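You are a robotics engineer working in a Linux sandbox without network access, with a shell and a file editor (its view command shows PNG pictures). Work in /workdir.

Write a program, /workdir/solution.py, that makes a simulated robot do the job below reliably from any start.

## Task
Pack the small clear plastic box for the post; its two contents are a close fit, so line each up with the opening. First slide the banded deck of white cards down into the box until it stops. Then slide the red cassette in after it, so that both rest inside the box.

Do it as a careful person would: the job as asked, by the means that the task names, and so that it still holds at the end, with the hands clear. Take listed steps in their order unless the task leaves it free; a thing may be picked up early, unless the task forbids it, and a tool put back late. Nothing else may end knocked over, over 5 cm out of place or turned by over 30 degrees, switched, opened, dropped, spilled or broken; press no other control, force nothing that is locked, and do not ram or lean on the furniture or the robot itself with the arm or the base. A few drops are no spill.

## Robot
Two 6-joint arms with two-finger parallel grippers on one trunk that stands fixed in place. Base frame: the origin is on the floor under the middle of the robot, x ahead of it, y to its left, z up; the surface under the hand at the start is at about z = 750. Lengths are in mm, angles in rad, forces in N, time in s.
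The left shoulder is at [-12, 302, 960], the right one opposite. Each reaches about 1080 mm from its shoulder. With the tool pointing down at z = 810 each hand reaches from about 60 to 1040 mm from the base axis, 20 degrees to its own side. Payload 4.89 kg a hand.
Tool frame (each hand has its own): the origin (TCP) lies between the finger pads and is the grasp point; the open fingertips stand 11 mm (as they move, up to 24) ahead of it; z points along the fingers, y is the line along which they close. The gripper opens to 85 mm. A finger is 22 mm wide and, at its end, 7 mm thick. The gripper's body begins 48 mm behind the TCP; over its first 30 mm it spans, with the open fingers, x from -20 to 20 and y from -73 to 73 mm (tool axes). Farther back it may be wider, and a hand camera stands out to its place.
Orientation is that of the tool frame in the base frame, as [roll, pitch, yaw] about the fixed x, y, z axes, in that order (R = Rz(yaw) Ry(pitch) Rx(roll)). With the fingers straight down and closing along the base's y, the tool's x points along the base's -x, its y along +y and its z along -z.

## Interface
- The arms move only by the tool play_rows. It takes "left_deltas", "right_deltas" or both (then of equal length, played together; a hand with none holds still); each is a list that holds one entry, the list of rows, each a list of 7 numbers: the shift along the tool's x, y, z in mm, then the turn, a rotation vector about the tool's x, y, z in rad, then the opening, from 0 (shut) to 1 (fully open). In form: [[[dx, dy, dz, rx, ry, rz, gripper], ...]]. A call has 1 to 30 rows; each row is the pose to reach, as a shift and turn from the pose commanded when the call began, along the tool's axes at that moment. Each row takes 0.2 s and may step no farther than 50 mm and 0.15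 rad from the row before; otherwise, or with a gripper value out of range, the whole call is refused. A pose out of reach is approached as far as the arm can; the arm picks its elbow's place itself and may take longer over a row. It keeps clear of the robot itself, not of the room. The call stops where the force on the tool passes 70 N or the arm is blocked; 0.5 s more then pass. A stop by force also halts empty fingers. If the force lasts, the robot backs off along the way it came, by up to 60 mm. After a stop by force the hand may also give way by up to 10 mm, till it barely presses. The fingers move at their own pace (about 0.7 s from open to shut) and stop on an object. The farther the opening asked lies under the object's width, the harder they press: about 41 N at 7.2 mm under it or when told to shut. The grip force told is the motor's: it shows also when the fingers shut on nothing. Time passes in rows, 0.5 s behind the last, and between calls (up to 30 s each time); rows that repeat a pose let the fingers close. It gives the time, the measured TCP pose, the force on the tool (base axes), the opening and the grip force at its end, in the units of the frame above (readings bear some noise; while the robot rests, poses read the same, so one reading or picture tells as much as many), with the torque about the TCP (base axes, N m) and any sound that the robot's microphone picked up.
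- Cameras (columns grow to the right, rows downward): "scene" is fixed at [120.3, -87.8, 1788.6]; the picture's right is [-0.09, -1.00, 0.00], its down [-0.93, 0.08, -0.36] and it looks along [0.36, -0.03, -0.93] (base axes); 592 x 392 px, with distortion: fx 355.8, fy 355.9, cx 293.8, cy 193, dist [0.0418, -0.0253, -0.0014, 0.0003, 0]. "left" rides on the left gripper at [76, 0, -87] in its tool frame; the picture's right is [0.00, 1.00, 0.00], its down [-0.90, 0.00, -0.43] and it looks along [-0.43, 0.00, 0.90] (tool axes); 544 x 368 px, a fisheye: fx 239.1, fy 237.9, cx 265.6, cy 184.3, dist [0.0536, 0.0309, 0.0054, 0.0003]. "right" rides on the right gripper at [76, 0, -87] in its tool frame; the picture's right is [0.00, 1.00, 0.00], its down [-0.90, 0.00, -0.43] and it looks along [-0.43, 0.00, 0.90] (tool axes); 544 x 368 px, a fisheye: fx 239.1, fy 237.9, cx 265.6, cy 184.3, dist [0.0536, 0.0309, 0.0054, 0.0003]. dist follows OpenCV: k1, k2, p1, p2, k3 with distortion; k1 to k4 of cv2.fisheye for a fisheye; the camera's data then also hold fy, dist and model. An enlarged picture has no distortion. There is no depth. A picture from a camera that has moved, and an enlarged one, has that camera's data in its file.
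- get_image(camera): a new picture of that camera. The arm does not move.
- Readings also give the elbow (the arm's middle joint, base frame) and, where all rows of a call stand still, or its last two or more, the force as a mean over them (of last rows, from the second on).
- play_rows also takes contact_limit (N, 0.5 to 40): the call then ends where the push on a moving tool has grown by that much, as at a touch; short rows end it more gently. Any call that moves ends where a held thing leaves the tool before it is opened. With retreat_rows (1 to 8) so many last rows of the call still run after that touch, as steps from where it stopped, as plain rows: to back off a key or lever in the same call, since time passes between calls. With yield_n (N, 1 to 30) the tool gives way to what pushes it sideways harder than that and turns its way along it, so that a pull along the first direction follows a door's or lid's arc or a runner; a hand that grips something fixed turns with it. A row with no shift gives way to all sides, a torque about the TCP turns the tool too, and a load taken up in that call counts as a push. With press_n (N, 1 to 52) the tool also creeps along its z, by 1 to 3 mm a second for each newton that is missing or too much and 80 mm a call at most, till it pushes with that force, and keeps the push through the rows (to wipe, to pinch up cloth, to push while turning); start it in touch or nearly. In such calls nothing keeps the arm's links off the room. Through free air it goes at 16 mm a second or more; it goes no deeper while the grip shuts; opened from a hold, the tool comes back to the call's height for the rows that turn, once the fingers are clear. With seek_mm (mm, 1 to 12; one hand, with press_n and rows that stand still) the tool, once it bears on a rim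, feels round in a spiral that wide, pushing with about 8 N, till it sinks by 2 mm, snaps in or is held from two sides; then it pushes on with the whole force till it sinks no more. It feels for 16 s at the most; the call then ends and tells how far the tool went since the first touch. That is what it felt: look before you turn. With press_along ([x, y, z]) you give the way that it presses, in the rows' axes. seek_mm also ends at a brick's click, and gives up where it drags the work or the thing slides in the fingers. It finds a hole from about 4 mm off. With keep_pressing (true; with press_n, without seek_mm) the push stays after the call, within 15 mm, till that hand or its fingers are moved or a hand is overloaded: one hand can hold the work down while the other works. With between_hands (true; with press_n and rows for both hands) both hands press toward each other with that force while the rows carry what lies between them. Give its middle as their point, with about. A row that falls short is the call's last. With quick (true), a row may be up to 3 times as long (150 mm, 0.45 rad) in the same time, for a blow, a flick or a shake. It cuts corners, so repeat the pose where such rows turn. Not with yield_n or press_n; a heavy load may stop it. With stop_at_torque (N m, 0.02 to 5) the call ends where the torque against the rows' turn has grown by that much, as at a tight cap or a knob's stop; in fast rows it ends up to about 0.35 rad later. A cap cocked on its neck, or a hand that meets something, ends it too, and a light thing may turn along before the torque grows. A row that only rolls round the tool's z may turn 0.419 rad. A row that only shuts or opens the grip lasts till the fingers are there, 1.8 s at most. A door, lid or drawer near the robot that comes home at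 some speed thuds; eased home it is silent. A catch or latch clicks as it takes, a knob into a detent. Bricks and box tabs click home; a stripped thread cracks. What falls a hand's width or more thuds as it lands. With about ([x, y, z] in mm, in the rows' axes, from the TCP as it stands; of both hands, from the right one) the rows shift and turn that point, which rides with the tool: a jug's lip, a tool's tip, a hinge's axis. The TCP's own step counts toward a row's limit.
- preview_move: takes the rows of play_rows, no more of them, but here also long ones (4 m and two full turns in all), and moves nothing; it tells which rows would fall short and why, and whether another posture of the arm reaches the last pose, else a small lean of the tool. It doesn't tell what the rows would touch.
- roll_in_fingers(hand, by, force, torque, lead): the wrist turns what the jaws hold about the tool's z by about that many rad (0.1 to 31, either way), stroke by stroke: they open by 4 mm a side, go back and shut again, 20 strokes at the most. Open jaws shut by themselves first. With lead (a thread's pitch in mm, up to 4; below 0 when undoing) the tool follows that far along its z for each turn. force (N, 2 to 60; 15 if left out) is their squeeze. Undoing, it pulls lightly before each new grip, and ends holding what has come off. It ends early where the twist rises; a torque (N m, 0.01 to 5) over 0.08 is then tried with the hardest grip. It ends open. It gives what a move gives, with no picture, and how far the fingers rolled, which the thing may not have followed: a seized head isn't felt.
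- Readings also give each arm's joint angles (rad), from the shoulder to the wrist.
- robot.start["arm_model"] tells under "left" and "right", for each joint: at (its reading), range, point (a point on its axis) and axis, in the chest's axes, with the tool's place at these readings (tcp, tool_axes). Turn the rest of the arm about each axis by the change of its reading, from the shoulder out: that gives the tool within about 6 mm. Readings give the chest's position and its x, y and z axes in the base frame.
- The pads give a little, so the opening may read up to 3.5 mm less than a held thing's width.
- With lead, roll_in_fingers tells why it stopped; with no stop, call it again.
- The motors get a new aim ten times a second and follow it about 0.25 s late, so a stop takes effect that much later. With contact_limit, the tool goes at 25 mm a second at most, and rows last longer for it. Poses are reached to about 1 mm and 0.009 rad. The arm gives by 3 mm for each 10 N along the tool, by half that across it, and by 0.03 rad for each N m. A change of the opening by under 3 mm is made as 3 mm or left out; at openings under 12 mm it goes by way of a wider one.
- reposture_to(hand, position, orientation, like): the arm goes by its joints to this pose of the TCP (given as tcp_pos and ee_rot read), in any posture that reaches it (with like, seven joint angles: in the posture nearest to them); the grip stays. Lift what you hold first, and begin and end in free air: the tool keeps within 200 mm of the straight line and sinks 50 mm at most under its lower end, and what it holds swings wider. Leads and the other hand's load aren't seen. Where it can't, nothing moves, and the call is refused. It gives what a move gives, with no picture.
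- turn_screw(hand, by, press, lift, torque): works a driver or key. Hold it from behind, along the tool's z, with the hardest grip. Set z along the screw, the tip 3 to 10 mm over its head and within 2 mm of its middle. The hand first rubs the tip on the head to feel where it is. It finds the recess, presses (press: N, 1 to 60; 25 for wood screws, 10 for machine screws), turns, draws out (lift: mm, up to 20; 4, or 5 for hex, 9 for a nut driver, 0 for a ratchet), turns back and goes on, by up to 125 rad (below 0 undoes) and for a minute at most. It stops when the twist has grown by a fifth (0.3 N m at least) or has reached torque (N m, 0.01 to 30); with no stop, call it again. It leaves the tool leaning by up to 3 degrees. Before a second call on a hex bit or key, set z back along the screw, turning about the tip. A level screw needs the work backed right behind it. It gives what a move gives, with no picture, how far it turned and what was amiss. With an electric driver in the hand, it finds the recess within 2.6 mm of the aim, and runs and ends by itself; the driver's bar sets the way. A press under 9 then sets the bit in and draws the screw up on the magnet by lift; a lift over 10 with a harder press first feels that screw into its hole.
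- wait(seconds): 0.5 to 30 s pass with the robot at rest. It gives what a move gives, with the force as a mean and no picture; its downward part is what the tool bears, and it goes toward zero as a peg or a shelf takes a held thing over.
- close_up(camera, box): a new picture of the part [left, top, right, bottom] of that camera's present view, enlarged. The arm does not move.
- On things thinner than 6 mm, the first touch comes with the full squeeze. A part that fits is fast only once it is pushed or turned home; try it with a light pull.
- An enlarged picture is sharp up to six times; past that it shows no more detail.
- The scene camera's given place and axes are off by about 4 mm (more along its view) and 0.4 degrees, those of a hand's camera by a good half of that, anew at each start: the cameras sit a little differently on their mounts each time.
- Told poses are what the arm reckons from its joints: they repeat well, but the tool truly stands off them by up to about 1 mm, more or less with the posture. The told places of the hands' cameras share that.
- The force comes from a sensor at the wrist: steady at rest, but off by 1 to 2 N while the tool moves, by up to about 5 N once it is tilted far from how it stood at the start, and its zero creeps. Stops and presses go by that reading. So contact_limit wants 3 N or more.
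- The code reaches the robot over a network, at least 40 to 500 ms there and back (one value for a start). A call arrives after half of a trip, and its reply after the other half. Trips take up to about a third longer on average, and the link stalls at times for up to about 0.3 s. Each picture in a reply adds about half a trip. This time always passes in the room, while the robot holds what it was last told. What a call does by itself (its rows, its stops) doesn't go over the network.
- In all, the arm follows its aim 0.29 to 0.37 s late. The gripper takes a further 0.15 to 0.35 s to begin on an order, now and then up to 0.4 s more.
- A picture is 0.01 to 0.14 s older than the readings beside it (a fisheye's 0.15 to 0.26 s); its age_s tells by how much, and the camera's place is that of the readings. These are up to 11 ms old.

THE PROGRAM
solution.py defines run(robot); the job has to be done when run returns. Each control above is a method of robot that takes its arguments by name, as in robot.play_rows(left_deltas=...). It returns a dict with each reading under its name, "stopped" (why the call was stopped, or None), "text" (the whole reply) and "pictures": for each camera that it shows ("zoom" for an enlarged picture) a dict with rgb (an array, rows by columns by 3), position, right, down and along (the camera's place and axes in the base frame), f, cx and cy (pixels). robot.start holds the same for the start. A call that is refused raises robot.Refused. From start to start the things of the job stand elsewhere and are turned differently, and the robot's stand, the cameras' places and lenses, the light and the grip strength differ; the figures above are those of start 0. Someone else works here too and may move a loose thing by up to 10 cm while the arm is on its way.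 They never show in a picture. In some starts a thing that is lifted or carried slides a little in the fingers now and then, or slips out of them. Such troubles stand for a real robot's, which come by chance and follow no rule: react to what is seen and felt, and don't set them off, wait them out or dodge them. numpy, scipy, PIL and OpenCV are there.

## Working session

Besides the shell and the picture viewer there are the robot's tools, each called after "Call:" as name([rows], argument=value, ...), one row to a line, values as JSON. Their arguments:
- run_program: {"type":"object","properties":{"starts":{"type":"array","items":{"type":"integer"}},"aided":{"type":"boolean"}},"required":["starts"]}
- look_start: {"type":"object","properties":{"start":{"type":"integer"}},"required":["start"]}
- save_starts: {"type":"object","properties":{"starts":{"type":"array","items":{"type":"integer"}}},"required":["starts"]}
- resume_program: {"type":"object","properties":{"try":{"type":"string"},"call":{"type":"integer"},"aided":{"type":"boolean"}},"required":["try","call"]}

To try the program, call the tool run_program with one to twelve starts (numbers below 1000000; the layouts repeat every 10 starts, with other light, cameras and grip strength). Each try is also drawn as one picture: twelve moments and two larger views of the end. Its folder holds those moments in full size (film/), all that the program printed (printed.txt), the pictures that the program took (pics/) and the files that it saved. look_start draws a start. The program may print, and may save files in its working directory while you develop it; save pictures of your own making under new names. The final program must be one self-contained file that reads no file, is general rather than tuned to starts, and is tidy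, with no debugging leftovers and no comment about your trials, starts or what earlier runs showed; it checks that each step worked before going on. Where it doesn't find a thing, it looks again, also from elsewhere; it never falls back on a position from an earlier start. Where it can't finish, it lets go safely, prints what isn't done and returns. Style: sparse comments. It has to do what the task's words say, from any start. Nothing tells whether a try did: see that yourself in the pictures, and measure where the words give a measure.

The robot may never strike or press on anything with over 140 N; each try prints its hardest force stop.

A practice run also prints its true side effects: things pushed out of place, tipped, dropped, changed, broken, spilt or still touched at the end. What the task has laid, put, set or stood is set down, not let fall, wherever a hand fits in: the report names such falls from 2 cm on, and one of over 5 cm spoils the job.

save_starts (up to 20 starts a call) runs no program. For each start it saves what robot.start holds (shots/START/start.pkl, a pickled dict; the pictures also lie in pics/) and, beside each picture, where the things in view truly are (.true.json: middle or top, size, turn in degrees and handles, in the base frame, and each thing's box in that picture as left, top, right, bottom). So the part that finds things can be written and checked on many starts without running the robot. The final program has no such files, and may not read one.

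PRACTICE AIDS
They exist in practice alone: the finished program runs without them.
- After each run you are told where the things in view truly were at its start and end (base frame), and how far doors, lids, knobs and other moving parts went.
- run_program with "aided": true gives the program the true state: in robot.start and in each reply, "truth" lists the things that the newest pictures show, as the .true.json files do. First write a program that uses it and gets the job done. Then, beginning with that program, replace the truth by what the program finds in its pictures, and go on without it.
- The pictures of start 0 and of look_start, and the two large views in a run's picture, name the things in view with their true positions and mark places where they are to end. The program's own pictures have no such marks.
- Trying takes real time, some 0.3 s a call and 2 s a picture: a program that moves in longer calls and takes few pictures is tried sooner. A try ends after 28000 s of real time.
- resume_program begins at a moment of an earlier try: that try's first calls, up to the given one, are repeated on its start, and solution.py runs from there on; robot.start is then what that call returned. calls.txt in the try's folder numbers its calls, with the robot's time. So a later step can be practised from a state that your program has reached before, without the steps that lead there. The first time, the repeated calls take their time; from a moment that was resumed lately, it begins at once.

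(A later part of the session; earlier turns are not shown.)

```bash
cd /workdir && cat src/hand.py
```

```text
def tip_ahead(gap):
    return np.interp(gap, [0, 26, 51, 60, 65, 73, 85], [24.5, 23.7, 21., 19.2, 17.9, 15.6, 11.2])


def fingertips(gap):
    return np.array([[x, s * (gap / 2 + y), tip_ahead(gap)] for x in (-11, 0, 11) for y in (0, 7) for s in (1, -1)])


def limb(a, b, width):
    along = unit(b - a)
    across = unit(np.cross(along, [0.1, 1., 0.1]))
    return Pose((a + b) / 2, np.transpose([along, across, np.cross(along, across)])), [np.linalg.norm(b - a) + width, width, width]


class Hand:
    def __init__(self, robot, name):
        self.robot, self.name, self.now = robot, name, robot.start
        self.side = 1. if name == 'right' else -1.
        self.base = np.add(robot.start['chest position'], robot.start['arm_model'][name]['point'][0])
        self.camera = Camera(robot, name)
        self.camera_seat = self.tool.inv() * self.camera.first.told
        self.opening = FULL_GAP
        self.held = self.hold = None

    @property
    def tool(self):
        return Pose(self.now[self.name + '_tcp_pos'], Rot.from_euler('xyz', self.now[self.name + '_ee_rot']).as_matrix())

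    @property
    def gap(self):
        return self.now[self.name + '_finger_gap']

    def posture(self, tool):
        """The arm's heading, the wrist's place from the shoulder and the last joint's angle."""
        flange = tool.p - TOOL_LENGTH * tool.R[:, 2] - self.base
        heading = np.arctan2(flange[1], flange[0]) - self.side * np.arcsin(WRIST_SIDE / max(np.hypot(*flange[:2]), WRIST_SIDE))
        left = attitude(heading)[:, 1]
        link = unit(np.cross(tool.R[:, 2], left))
        wrist = flange - WRIST_LINK * link - self.side * WRIST_SIDE * left
        return heading, wrist, np.arctan2(link @ tool.R[:, 1], -link @ tool.R[:, 0])

    def reaches(self, tool, spare=0.):
        heading, wrist, roll = self.posture(tool)
        return 135 < np.linalg.norm(wrist) < ARM_SPAN - 6 - spare and wrist @ attitude(heading)[:, 0] > 50 and abs(roll) < 2.85

    def sprawl(self, tool):
        """How far the wrist stands out sideways past the shoulder, where the room may end."""
        return max(0., -self.side * self.posture(tool)[1][1] - 70)

    def drawn_in(self, tool):
        for _ in range(50):
            if np.linalg.norm(self.posture(tool)[1]) < ARM_SPAN - 5:
                break
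            tool = Pose(tool.p - 3 * unit((tool.p - self.base) * LEVEL), tool.R)
        return tool

    def angles(self, tool):
        heading, _, roll = self.posture(tool)
        angles = Rot.from_matrix(tool.R @ FINGERS_DOWN).as_euler('ZYX')
        angles[0] += 2 * np.pi * np.round((heading - roll - angles[0]) / (2 * np.pi))
        return angles

    def line(self, start, end, step):
        a, b = self.angles(start), self.angles(end)
        n = int(max(np.linalg.norm(end.p - start.p) / step, np.linalg.norm(b - a) / min(0.12, step / 90))) + 1
        return [self.drawn_in(Pose(start.p + (end.p - start.p) * t, attitude(*(a + (b - a) * t)) @ FINGERS_DOWN))
                for t in np.arange(1, n + 1) / n]

    def play(self, poses, **options):
        """Goes through the poses; tells why it stopped, if it did."""
        while poses:
            back, rows = self.tool.inv(), []
            for pose in poses[:30]:
                step = back * pose
                spin = Rot.from_matrix(step.R).as_rotvec()
                if np.linalg.norm(spin) > 2.9:
                    break
                rows.append([*step.p.tolist(), *spin.tolist(), self.opening / FULL_GAP])
            poses = poses[len(rows):]
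            self.now = self.robot.play_rows(**{self.name + '_deltas': [rows]}, **options)
            why = self.now['stopped']
            if self.held and (self.gap < self.held.size[1] - 6 or 'left the tool' in (why or '')):
                name, self.held = self.held.name, None
                raise Dropped(f'the {name} slipped out of the fingers')
            if why:
                return why

    def go(self, *stops, step=35.):
        poses = [pose for a, b in zip((self.tool, *stops), stops) for pose in self.line(a, b, step)]
        why = self.play(poses + poses[-1:])
        if why:
            raise Setback(why)

    def feel(self, goal, step=2.):
        """Creeps to a pose; tells whether something was touched on the way."""
        return bool(self.play(self.line(self.tool, goal, step), contact_limit=3.5))

    def travel(self, goal):
        z = max(self.tool.p[2], goal.p[2], FREE_AIR)
        self.go(*[pose.raised(z - pose.p[2]) for pose in (self.tool, goal)], goal)

    def set_gap(self, gap):
        self.opening = float(min(gap, FULL_GAP))
        self.play([self.tool] * 4)

    def park(self, x=420., y=400., z=1060.):
        self.travel(Pose([x, -self.side * y, z], FINGERS_DOWN))

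    def vantages(self, point, yaws, height):
        """Poses that show a point from over it, leaning back as far as the reach asks."""
        axis, poses = np.cross(unit((point - self.base) * LEVEL), UP), []
        for yaw in yaws:
            leans = (Rot.from_rotvec(axis * a).as_matrix() @ attitude(yaw) @ FINGERS_DOWN for a in np.arange(0, 0.9, 0.05))
            poses += [pose for pose in (Pose(point - R @ [15, 0, height], R) for R in leans) if self.reaches(pose, 4)][:1]
        if not poses:
            raise Setback('the place is out of reach')
        least = min(map(self.sprawl, poses))
        return sorted((pose for pose in poses if self.sprawl(pose) < least + 25), key=lambda pose: self.angles(pose)[0])

    def look(self, pose, size):
        y, tip = self.gap / 2, tip_ahead(self.gap)
        parts = [([0, 0, -105], [42, 150, 102])]
        for s in (1, -1):
            parts += [([0, s * (y + 6), tip - 20], [24, 12, 41]), ([0, s * (y + 26), tip - 62], [36, 48, 54])]
        box = self.camera.frame(pose(corners(size)), self.tool * self.camera_seat)
        return self.camera.look(box, [(self.tool * Pose(p), size) for p, size in parts])

    def limbs(self):
        heading, wrist, _ = self.posture(self.tool)
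        wrist, flange = self.base + wrist, self.tool(np.array([0, 0, -TOOL_LENGTH]))
        elbow, outer = np.array(self.now[self.name + '_elbow']), -self.side * WRIST_SIDE * attitude(heading)[:, 1]
        return [limb(self.base + outer, elbow + outer / 2, 190), limb(elbow, wrist, 130), limb(wrist, flange, 150),
                (self.tool * Pose([20, 0, -115]), [160, 150, 270])]

    def measure_hold(self, view):
        """Fits the held thing anew, as it may have slid or swung between the pads."""
        pads = np.array([0, 0, 14.])
        swings = (self.tool * Pose(pads, attitude(0, a)) * Pose(-pads) * self.hold for a in np.radians([0, -9, 9, -18, 18, -27, 27]))
        poses = [fit(self.held, pose, [view], IN_FINGERS, reach=7.) for pose in swings]
        ratings = [rating(self.held, pose, [view]) for pose in poses]
        if max(ratings) > 0.45:
            self.hold = self.tool.inv() * poses[np.argmax(ratings)]
        return max(ratings) > 0.45

    @property
    def grip(self):
        """The tool in the held thing's axes, taken so that x points away from the fingers."""
        return self.hold.spun(np.pi * (self.hold.R[0, 0] > 0)).inv()

    def release(self):
        width, self.held = self.held.size[1], None
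        self.set_gap(width + 8)
```

```bash
cd /workdir && cat src/job.py src/debug.py
```

```text
class DeskMap:
    """How much bare desk there is round each place."""
    MIDDLE, HALF, STEP = np.array([600., 0., DESK]), 800, 4.

    def __init__(self, views):
        layers = overhead(views, Pose(self.MIDDLE), self.HALF, self.STEP)
        light = layers[..., :3].mean(-1)
        smooth = (np.abs(layers[..., 3:9]).max(-1) < 0.13) & (layers[..., 9] > 0)
        bare = smooth & (light > np.quantile(light[smooth], 0.8) - 0.7)
        self.distance = cv2.distanceTransform(bare.astype(np.uint8), cv2.DIST_L2, 3) * self.STEP
        self.grid = self.MIDDLE + 20. * np.array([(x, y, 0) for x in range(-20, 25) for y in range(-30, 31)])

    def room(self, points):
        cells = np.clip(np.round((points - self.MIDDLE + self.HALF) / self.STEP), 0, len(self.distance) - 1).astype(int)
        return self.distance[cells[..., 1], cells[..., 0]]

    def crowding(self, points, need):
        return np.clip(1 - self.room(points) / need, 0, 1)

    def via(self, start, end):
        """The bend that keeps a carried thing over bare desk for most of its way."""
        t = np.linspace(0, 1, 40)[:, None, None]
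        cost = sum(apart(self.grid, p) * (1 + 10 * self.crowding(p + t * (self.grid - p), 60.).mean(0)) for p in (start, end))
        return self.grid[np.argmin(cost)]


def lowest(shape, pose):
    return pose(corners(shape.size))[:, 2].min()


def resting(shape, pose, z):
    return pose.raised(z - lowest(shape, pose))


def grip_at(shape, inset, lift, pitch):
    """The tool in a thing's axes: pads inset from its -x end, fingertips lift over its underside."""
    R = attitude(0, pitch) @ FINGERS_DOWN
    tips = Pose([inset - shape.size[0] / 2, 0, lift - shape.size[2] / 2 + 11 * abs(np.sin(pitch))], R)
    return tips * Pose([0, 0, -tip_ahead(shape.size[1])])


class Packer:
    def __init__(self, robot):
        self.robot = robot
        self.hands = [Hand(robot, 'right'), Hand(robot, 'left')]
        self.hand, self.helper = self.hands
        self.scene = Camera(robot, 'scene')
        self.scene.first.blocks = self.limbs()
        self.desk = self.box = None
        self.places, self.packed = {}, []

    def limbs(self):
        return [part for hand in self.hands for part in hand.limbs()]

    @property
    def rim(self):
        return self.box.p[2] + BOX.size[2] / 2

    @property
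    def bed(self):
        return self.rim - BOX.size[2] + BOX_FLOOR + sum(shape.size[2] for shape in self.packed)

    def tiles(self):
        w, h = self.scene.first.size
        return [self.scene.look([x * w, y * h, (x + 0.53) * w, (y + 0.53) * h], self.limbs()) for x in (0, 0.47) for y in (0, 0.47)]

    def scene_close_up(self, point):
        return self.scene.look(self.scene.frame(point + corners([170, 170, 40]), self.scene.first.told), self.limbs())

    def sight(self, shape, views):
        """Finds a shape in wide views, then makes sure of it in a close-up."""
        plane = Pose([600, 0, DESK + shape.size[2] / 2 + (20 if shape.rod else 0)])
        found, seen = [], []
        for score, pose in spot(shape, views, [plane], 780, STAND, keep=10):
            if score > 0.25 and len(seen) < 4 and all(apart(pose.p, p) > 50 for p in seen):
                seen.append(pose.p)
                found += spot(shape, [self.scene_close_up(pose.p)], [Pose(pose.p)], 110, STAND)[:1]
                if found and found[-1][0] > 0.6:
                    break
        score, pose = max(found, key=lambda f: f[0], default=(0, None))
        if score > 0.45:
            self.places[shape] = pose

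    def search(self, shapes):
        """Looks over the whole desk, with the arms in other places while something is missing."""
        for shape in shapes:
            self.places.pop(shape, None)
        self.helper.park()
        for x, y in ((230, 170), (420, 400), (520, 100)):
            self.hand.park(x, y, 1000.)
            tiles, wide = self.tiles(), self.hand.look(self.hand.tool * Pose([40, 0, 250]), [300, 600, 0])
            self.desk = self.desk or DeskMap([self.scene.first, wide, *tiles])
            for shape in shapes:
                if shape not in self.places:
                    self.sight(shape, tiles)
                if shape not in self.places:
                    plane = Pose([*self.hand.tool.p[:2], DESK + shape.size[2] / 2])
                    self.places.update({shape: pose for score, pose in spot(shape, [wide], [plane], 350, SLIDE)[:1] if score > 0.55})
            if all(shape in self.places for shape in shapes):
                return

    def two_views(self, hand, pose, size, height):
        hand.opening = FULL_GAP
        poses = hand.vantages(pose.p, pose.yaw + np.arange(8) * np.pi / 4, height)
        poses.sort(key=lambda p: abs(hand.angles(p)[0] - hand.angles(hand.tool)[0]) + 5 * p.tilt)
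        views = []
        for vantage in poses[:1] + poses[1:4][-1:]:
            hand.travel(vantage)
            views.append(hand.look(pose, size))
        return views

    def inspect(self, hand, shape, near):
        """Finds a thing round a place by the hand's camera, however it lies; gives the views too."""
        views = self.two_views(hand, near, [260, 260, 20], max(FREE_AIR - near.p[2], 100))
        heights = DESK + shape.size[2] / 2 + np.arange(0, 81, 10)
        slants = [attitude(a, 0.35) for a in near.yaw + np.arange(8) * np.pi / 4]
        found = []
        for planes in ([Pose(near.p)], [Pose([*near.p[:2], z]) for z in heights],
                       [Pose([*near.p[:2], z], R) for z in heights[1:] for R in slants if not shape.rod]):
            found += spot(shape, views, planes, 150, STAND if shape.rod else TUMBLE, keep=5 + len(planes) // 3)
            score, pose = max(found, key=lambda f: f[0], default=(0, None))
            if score > 0.6:
                break
        return (pose if score > 0.48 else None), views

    def locate(self, hand, shape):
        for again in (False, True):
            if again or shape not in self.places:
                self.search([shape])
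            if shape in self.places:
                pose, _ = self.inspect(hand, shape, self.places[shape])
                if pose:
                    self.places[shape] = Pose(pose.p, attitude(pose.yaw)) if pose.tilt < 0.04 else pose
                    return self.places[shape]
        raise Setback(f'the {shape.name} was not found')

    def survey_box(self):
        """Measures the box from all sides, which also shows how the cameras sit on their mounts."""
        if BOX in self.places and self.places[BOX].p[1] * self.hand.side > 0:
            self.hand.park()
            self.hand, self.helper = self.helper, self.hand
        box, hand, views = self.locate(self.hand, BOX), self.hand, []
        for vantage in hand.vantages(box.p, box.yaw + np.arange(6) * np.pi / 3, 85.)[::-1]:
            hand.travel(vantage)
            views.append(hand.look(box, BOX.size + 25))
        box = fit(BOX, box, views, STAND, mount=hand.camera.mount)
        if rating(BOX, box, views) < 0.55:
            raise Setback('the box could not be measured')
        self.box = self.places[BOX] = box

    def track_box(self, views):
        box = fit(BOX, self.box, views, SLIDE * [1, 1, 0.2, 1, 1, 0.5])
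        if support(BOX, box, views) < 0.4:
            return False
        self.box = self.places[BOX] = box
        return True

    def inside(self, shape, pose):
        p = self.box.inv()(pose.p)
        return abs(p[0]) < 12 and abs(p[1]) < 7 and pose.tilt < 0.07 and abs(pose.p[2] - shape.size[2] / 2 - self.bed) < 4

    def slant(self, shape, grip, end, roll):
        """Where a held thing rests with its far end on the bed and the fingertips just over the rim."""
        for pitch in np.radians(np.arange(5, 50, 0.5)):
            pose = Pose([0, 0, 0], attitude(0, pitch, roll))
            foot = pose(shape.size / 2 * [1, 0, -1])[0]
            x = (shape.size[0] - pose(corners(shape.size))[:, 0].max() + foot) / 2 - foot
            pose = resting(shape, self.box.spun(end) * Pose([x, 0, 0], pose.R), self.bed)
            if (pose * grip)(fingertips(shape.size[1]))[:, 2].min() > self.rim + 2:
                break
        return pose

    def way_in(self, shape, grip):
        """The cheapest (cost, end, roll) at which the arm can slide a thing in; roll is for reach only."""
        ways = []
        for end in (0., np.pi):
            for roll in sorted(np.radians(np.arange(-36, 37, 3)), key=abs):
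                tool = self.slant(shape, grip, end, roll) * grip
                if self.hand.reaches(tool) and self.hand.reaches(tool.raised(self.rim - self.bed + 12)):
                    ways.append((np.degrees(abs(roll)) + self.hand.sprawl(tool) / 2, end, roll))
                    break
        return min(ways, default=(np.inf, 0., 0.))

    def grasps(self, hand, shape, pose):
        """The ways to take a thing by one end, as tool poses, best first."""
        pitches = np.radians([0, -8, -16, 8, 16, 25])
        entry = [self.way_in(shape, grip_at(shape, 10, 3, a))[0] if hand is self.hand else 0 for a in pitches]
        ways = []
        for pitch, cost in zip(pitches, entry):
            for end in (0., np.pi):
                for inset, lift in ((10, 3), (4, 5)):
                    tool = pose.spun(end) * grip_at(shape, inset, lift, pitch)
                    if not (hand.reaches(tool, 3) and hand.reaches(tool.raised(35)) and np.isfinite(cost)):
                        continue
                    tips = np.concatenate([tool(fingertips(shape.size[1] + extra)) for extra in (0, 8, 16)])
                    in_box = (np.abs(self.box.inv()(tips)) < BOX.size / 2 + [2, 2, 0]).all(1).any()
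                    bulk = tool(np.array([[80, 0, -87], [50, 0, -87], [0, 65, -48], [0, -65, -48]]))
                    ways.append((cost + 20 * abs(pitch) + lift + hand.sprawl(tool) / 2 + 100 * in_box - 100 * pose.spun(end).R[2, 0] * -1
                                 + 15 * self.desk.crowding(bulk, 50.).sum(), tool))
        return [tool for _, tool in sorted(ways, key=lambda w: w[0])]

    def pick(self, hand, shape, pose, tool, trusted):
        width, hold = shape.size[1], tool.inv() * pose
        hand.opening = min(width + 18, FULL_GAP)
        hand.travel(tool.raised(32))
        views = [hand.look(pose, shape.size + [45, 35, 0])]
        seen = fit(shape, pose, views, SLIDE * [0.5, 0.5, 0.4, 1, 1, 0.5])
        if rating(shape, seen, views) > 0.55:
            tool = seen * hold.inv()
        elif not trusted:
            raise Setback(f'the {shape.name} is not where it was')
        hand.go(tool.raised(20))
        if hand.feel(tool, 3.) and hand.tool.p[2] > tool.p[2] + 6:
            raise Setback(f'the fingers met something beside the {shape.name}')
        hand.set_gap(0.)
        if abs(hand.gap - width) > 4:
            hand.set_gap(FULL_GAP)
            raise Setback(f'the fingers missed the {shape.name}')
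        hand.held, hand.hold = shape, hold
        hand.go(hand.tool.raised(10), step=10.)
        hand.measure_hold(hand.look(hand.tool * hold, shape.size + 30))
        if not -3 < hand.grip(np.array([0, 0, tip_ahead(width)]))[0] + shape.size[0] / 2 < 24:
            self.set_down(hand)
            raise Setback(f'the {shape.name} sat badly in the fingers')

    def carry(self, hand, goal):
        shape, grip = hand.held, hand.grip
        start = hand.tool * grip.inv()
        z = max(self.rim + 45, DESK + 115)
        stops = [start, Pose(self.desk.via(start.p, goal.p), attitude(goal.yaw)), goal]
        hand.go(*[resting(shape, pose, z) * grip for pose in stops], goal * grip)

    def set_down(self, hand):
        shape = hand.held
        hand.feel(resting(shape, hand.tool * hand.hold, DESK - 2) * hand.hold.inv())
        self.places[shape] = hand.tool * hand.hold
        hand.release()
        hand.go(hand.tool.raised(40))

    def put_aside(self, hand):
        """Lays the held thing on bare desk, where the packing hand reaches it well."""
        shape, now = hand.held, hand.tool * hand.grip.inv()
        places = self.desk.grid[np.argsort(apart(self.desk.grid, now.p) + 2000 * self.desk.crowding(self.desk.grid, 90.))]
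        for p in places:
            goal = resting(shape, Pose(p, attitude(now.yaw)), DESK + 12)
            if p[1] * self.hand.side < 100 and hand.reaches(goal * hand.grip, 20) and self.hand.reaches(Pose(goal.p, FINGERS_DOWN), 90):
                self.carry(hand, goal)
                break
        self.set_down(hand)

    def over_box(self, shape):
        """A pose over the opening that shows both the held thing and the box."""
        _, end, roll = self.way_in(shape, self.hand.grip)
        pitch = -np.arcsin(self.slant(shape, self.hand.grip, end, roll).R[2, 0])
        for share, more in ((0.3, 1.), (1., 1.), (1., 1.15), (1., 1.3)):
            pose = resting(shape, self.box.spun(end) * Pose([12, 0, 0], attitude(0, pitch * share, roll * more)), self.rim + 40)
            if self.hand.reaches(pose * self.hand.grip):
                break
        return pose

    def slide_in(self, shape):
        hand = self.hand
        for attempt in range(5):
            view = hand.look(self.box.raised(25), BOX.size + [40, 30, 50])
            hand.measure_hold(view)
            view.blocks.append((hand.tool * hand.hold, shape.size + 2))
            if not self.track_box([view]):
                raise Setback('the box is not where it was')
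            cost, end, roll = self.way_in(shape, hand.grip)
            if not np.isfinite(cost):
                raise Setback(f'the {shape.name} cannot be brought into the box as it is held')
            goal = self.slant(shape, hand.grip, end, roll)
            self.line_up(shape, resting(shape, goal, self.rim + 3))
            hand.feel(hand.tool.raised(self.bed - 1 - lowest(shape, hand.tool * hand.hold)))
            hand.measure_hold(hand.look(hand.tool * hand.hold, shape.size + 30))
            if lowest(shape, hand.tool * hand.hold) < self.bed + 8:
                self.places[shape] = Pose(self.box.p + (self.bed + shape.size[2] / 2 - self.box.p[2]) * UP, self.box.R)
                hand.release()
                hand.go(hand.tool.raised(40), step=15.)
                return
            hand.go(hand.tool.raised(self.rim + 12 - lowest(shape, hand.tool * hand.hold)), step=10.)
            hand.go(self.over_box(shape) * hand.grip)
        raise Setback(f'the {shape.name} keeps meeting the rim')

    def line_up(self, shape, goal):
        """Comes down onto a pose till both ends stand true with the opening; small sideways moves alone would stick."""
        hand, ends = self.hand, np.array([[50., 0, 0], [-20., 0, 0]])
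        slack = (BOX.size[1] - 2 * BOX_WALL - shape.size[1]) / 2
        for _ in range(6):
            hand.go(goal.raised(8) * hand.grip, goal * hand.grip, step=12.)
            if np.abs(((hand.tool * hand.grip.inv())(ends) - goal(ends)) @ self.box.R[:, 1]).max() < 0.3 * slack:
                return

    def pack(self, shape):
        last = None
        for _ in range(12):
            try:
                far = shape in self.places and not self.suits(self.hand, self.places[shape])
                hand = self.helper if far else self.hand
                (self.hand if far else self.helper).park()
                pose = self.locate(hand, shape)
                if apart(pose.p, self.box.p) < 150:
                    self.box = self.locate(self.hand, BOX)
                    if self.inside(shape, pose):
                        self.packed.append(shape)
                        return True
                tools = self.grasps(hand, shape, pose)
                if not tools:
                    raise Setback(f'the {shape.name} is out of reach')
                same, last = last is not None and apart(last.p, pose.p) < 3, pose
                self.pick(hand, shape, pose, tools[0], same)
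                if far:
                    self.put_aside(hand)
                else:
                    self.carry(hand, self.over_box(shape))
                    self.slide_in(shape)
            except Dropped as why:
                print(why)
                self.places[shape] = resting(shape, hand.tool * hand.hold, DESK)
            except Setback as why:
                print(why)
                if hand.held:
                    self.put_aside(hand)
        return False

    def suits(self, hand, pose):
        return pose.p[2] > DESK + 20 or (pose.p[1] * hand.side < 200 and hand.reaches(Pose(pose.p + 50 * UP, FINGERS_DOWN), -10))


def run(robot):
    packer = Packer(robot)
    packer.search([BOX, DECK, CASSETTE])
    packer.survey_box()
    for shape in (DECK, CASSETTE):
        if not packer.pack(shape):
            print('not done', shape.name)
            break
    packer.hand.park(420, 300, 1000)


import time as _time, pickle as _pickle
np.set_printoptions(precision=2, suppress=True, linewidth=200)
_T = {}
_LOG = open('log.txt', 'w')
_DATA = []
_STATE = dict(calls=0, t=0.)
def _log(*a):
    _LOG.write('[%d t=%.0f] ' % (_STATE['calls'], _STATE['t']) + ' '.join(str(x) for x in a) + '\n'); _LOG.flush()
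def _s(p):
    if p is None: return 'None'
    return '(%.1f %.1f %.1f | %.1f %.1f %.1f)' % (*p.p, *np.degrees(Rot.from_matrix(p.R if p.R[2, 2] > 0 else p.R @ FINGERS_DOWN).as_euler('ZYX')))
def _tr(shape):
    t = _T.get(shape.name)
    return '' if not t else 'TRUE %s yaw %s tilt %s' % (t.get('centre', t.get('top')), t['yaw'], t.get('tilt'))
class _Robot:
    def __init__(self, r):
        self.r, self.start, self.Refused = r, r.start, r.Refused; self.note(r.start)
    def note(self, rep):
        _STATE['t'] = rep.get('time_s', _STATE['t'])
        for t in rep.get('truth') or []:
            n = {'banded card deck': 'deck', 'cassette': 'cassette', 'clear card box': 'box'}.get(t['name'])
            if n and (n != 'box' or 'top' in t): _T[n] = t
    def __getattr__(self, name):
        def call(**kw):
            rep = getattr(self.r, name)(**kw); _STATE['calls'] += 1; self.note(rep)
            if rep.get('stopped'): _log('  STOP', rep['stopped'], rep.get('right_tcp_pos'), rep.get('right_force'), rep.get('right_finger_gap'))
            extra = [l for l in rep['text'].split('\n') if not l.startswith(('left_', 'right_', 'time_s', 'chest', 'right joints allow', 'left joints allow', 'stops so far', 'truth', 'picture', 'camera', 'hardest'))]
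            if name == 'play_rows' and extra: _log('  text', ' / '.join(extra)[:300])
            return rep
        return call
def _wrap(cls, name, after):
    f = getattr(cls, name) if not isinstance(cls, dict) else cls[name]
    def g(*a, **k):
        r = f(*a, **k); after(r, *a, **k); return r
    cls.__setitem__(name, g) if isinstance(cls, dict) else setattr(cls, name, g)
_wrap(globals(), 'spot', lambda r, shape, views, planes, half, *a, **k: _log('  spot', shape.name, len(views), len(planes), half, ' '.join('%.2f%s' % (s, _s(p)) for s, p in r[:3])))
_wrap(Packer, 'locate', lambda r, s, h, shape: _log('locate', h.name, shape.name, _s(r), _tr(shape)))
_wrap(Packer, 'survey_box', lambda r, s: _log('box', _s(s.box), _tr(BOX), 'mount', s.hand.camera.mount[:3], np.degrees(s.hand.camera.mount[3:])))
_wrap(Packer, 'track_box', lambda r, s, v: _log('track', r, _s(s.box), 'sup %.2f' % support(BOX, s.box, v), _tr(BOX)))
_wrap(Hand, 'measure_hold', lambda r, h, v: _log('hold', r, 'r %.2f' % rating(h.held, h.tool * h.hold, [v]), 'grip', _s(h.grip), 'item', _s(h.tool * h.hold), 'low %.1f' % lowest(h.held, h.tool * h.hold), 'gap', h.gap, _tr(h.held)))
_wrap(Hand, 'feel', lambda r, h, g, *a: _log('feel', r, _s(h.tool), 'goal', _s(g), h.now[h.name + '_force']))
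_wrap(Packer, 'line_up', lambda r, s, shape, g: _log('lined', _s(s.hand.tool * s.hand.grip.inv()), 'goal', _s(g), 'err', ((s.hand.tool * s.hand.grip.inv())(np.array([[50., 0, 0], [-20, 0, 0]])) - g(np.array([[50., 0, 0], [-20, 0, 0]]))) @ s.box.R[:, 1], 'wrist', s.hand.posture(s.hand.tool)[1] + s.hand.base))
_wrap(Packer, 'inside', lambda r, s, shape, p: _log('inside', r, _s(s.box.inv() * p), 'dz %.1f' % (p.p[2] - shape.size[2] / 2 - s.bed)))
_wrap(DeskMap, 'via', lambda r, s, a, b: _log('via', a, r, b))
_wrap(DeskMap, '__init__', lambda r, s, v: cv2.imwrite('deskmap.png', np.clip(s.distance * 3 + 50 * (s.distance > 0), 0, 255).astype(np.uint8)[::-1]))
_print = print
def print(*a):
    _log('PRINT', *a); _print(*a)
_run = run
def run(robot):
    t = _time.time()
    try:
        _run(_Robot(robot))
    finally:
        _log('END real %.0f' % (_time.time() - t))
```

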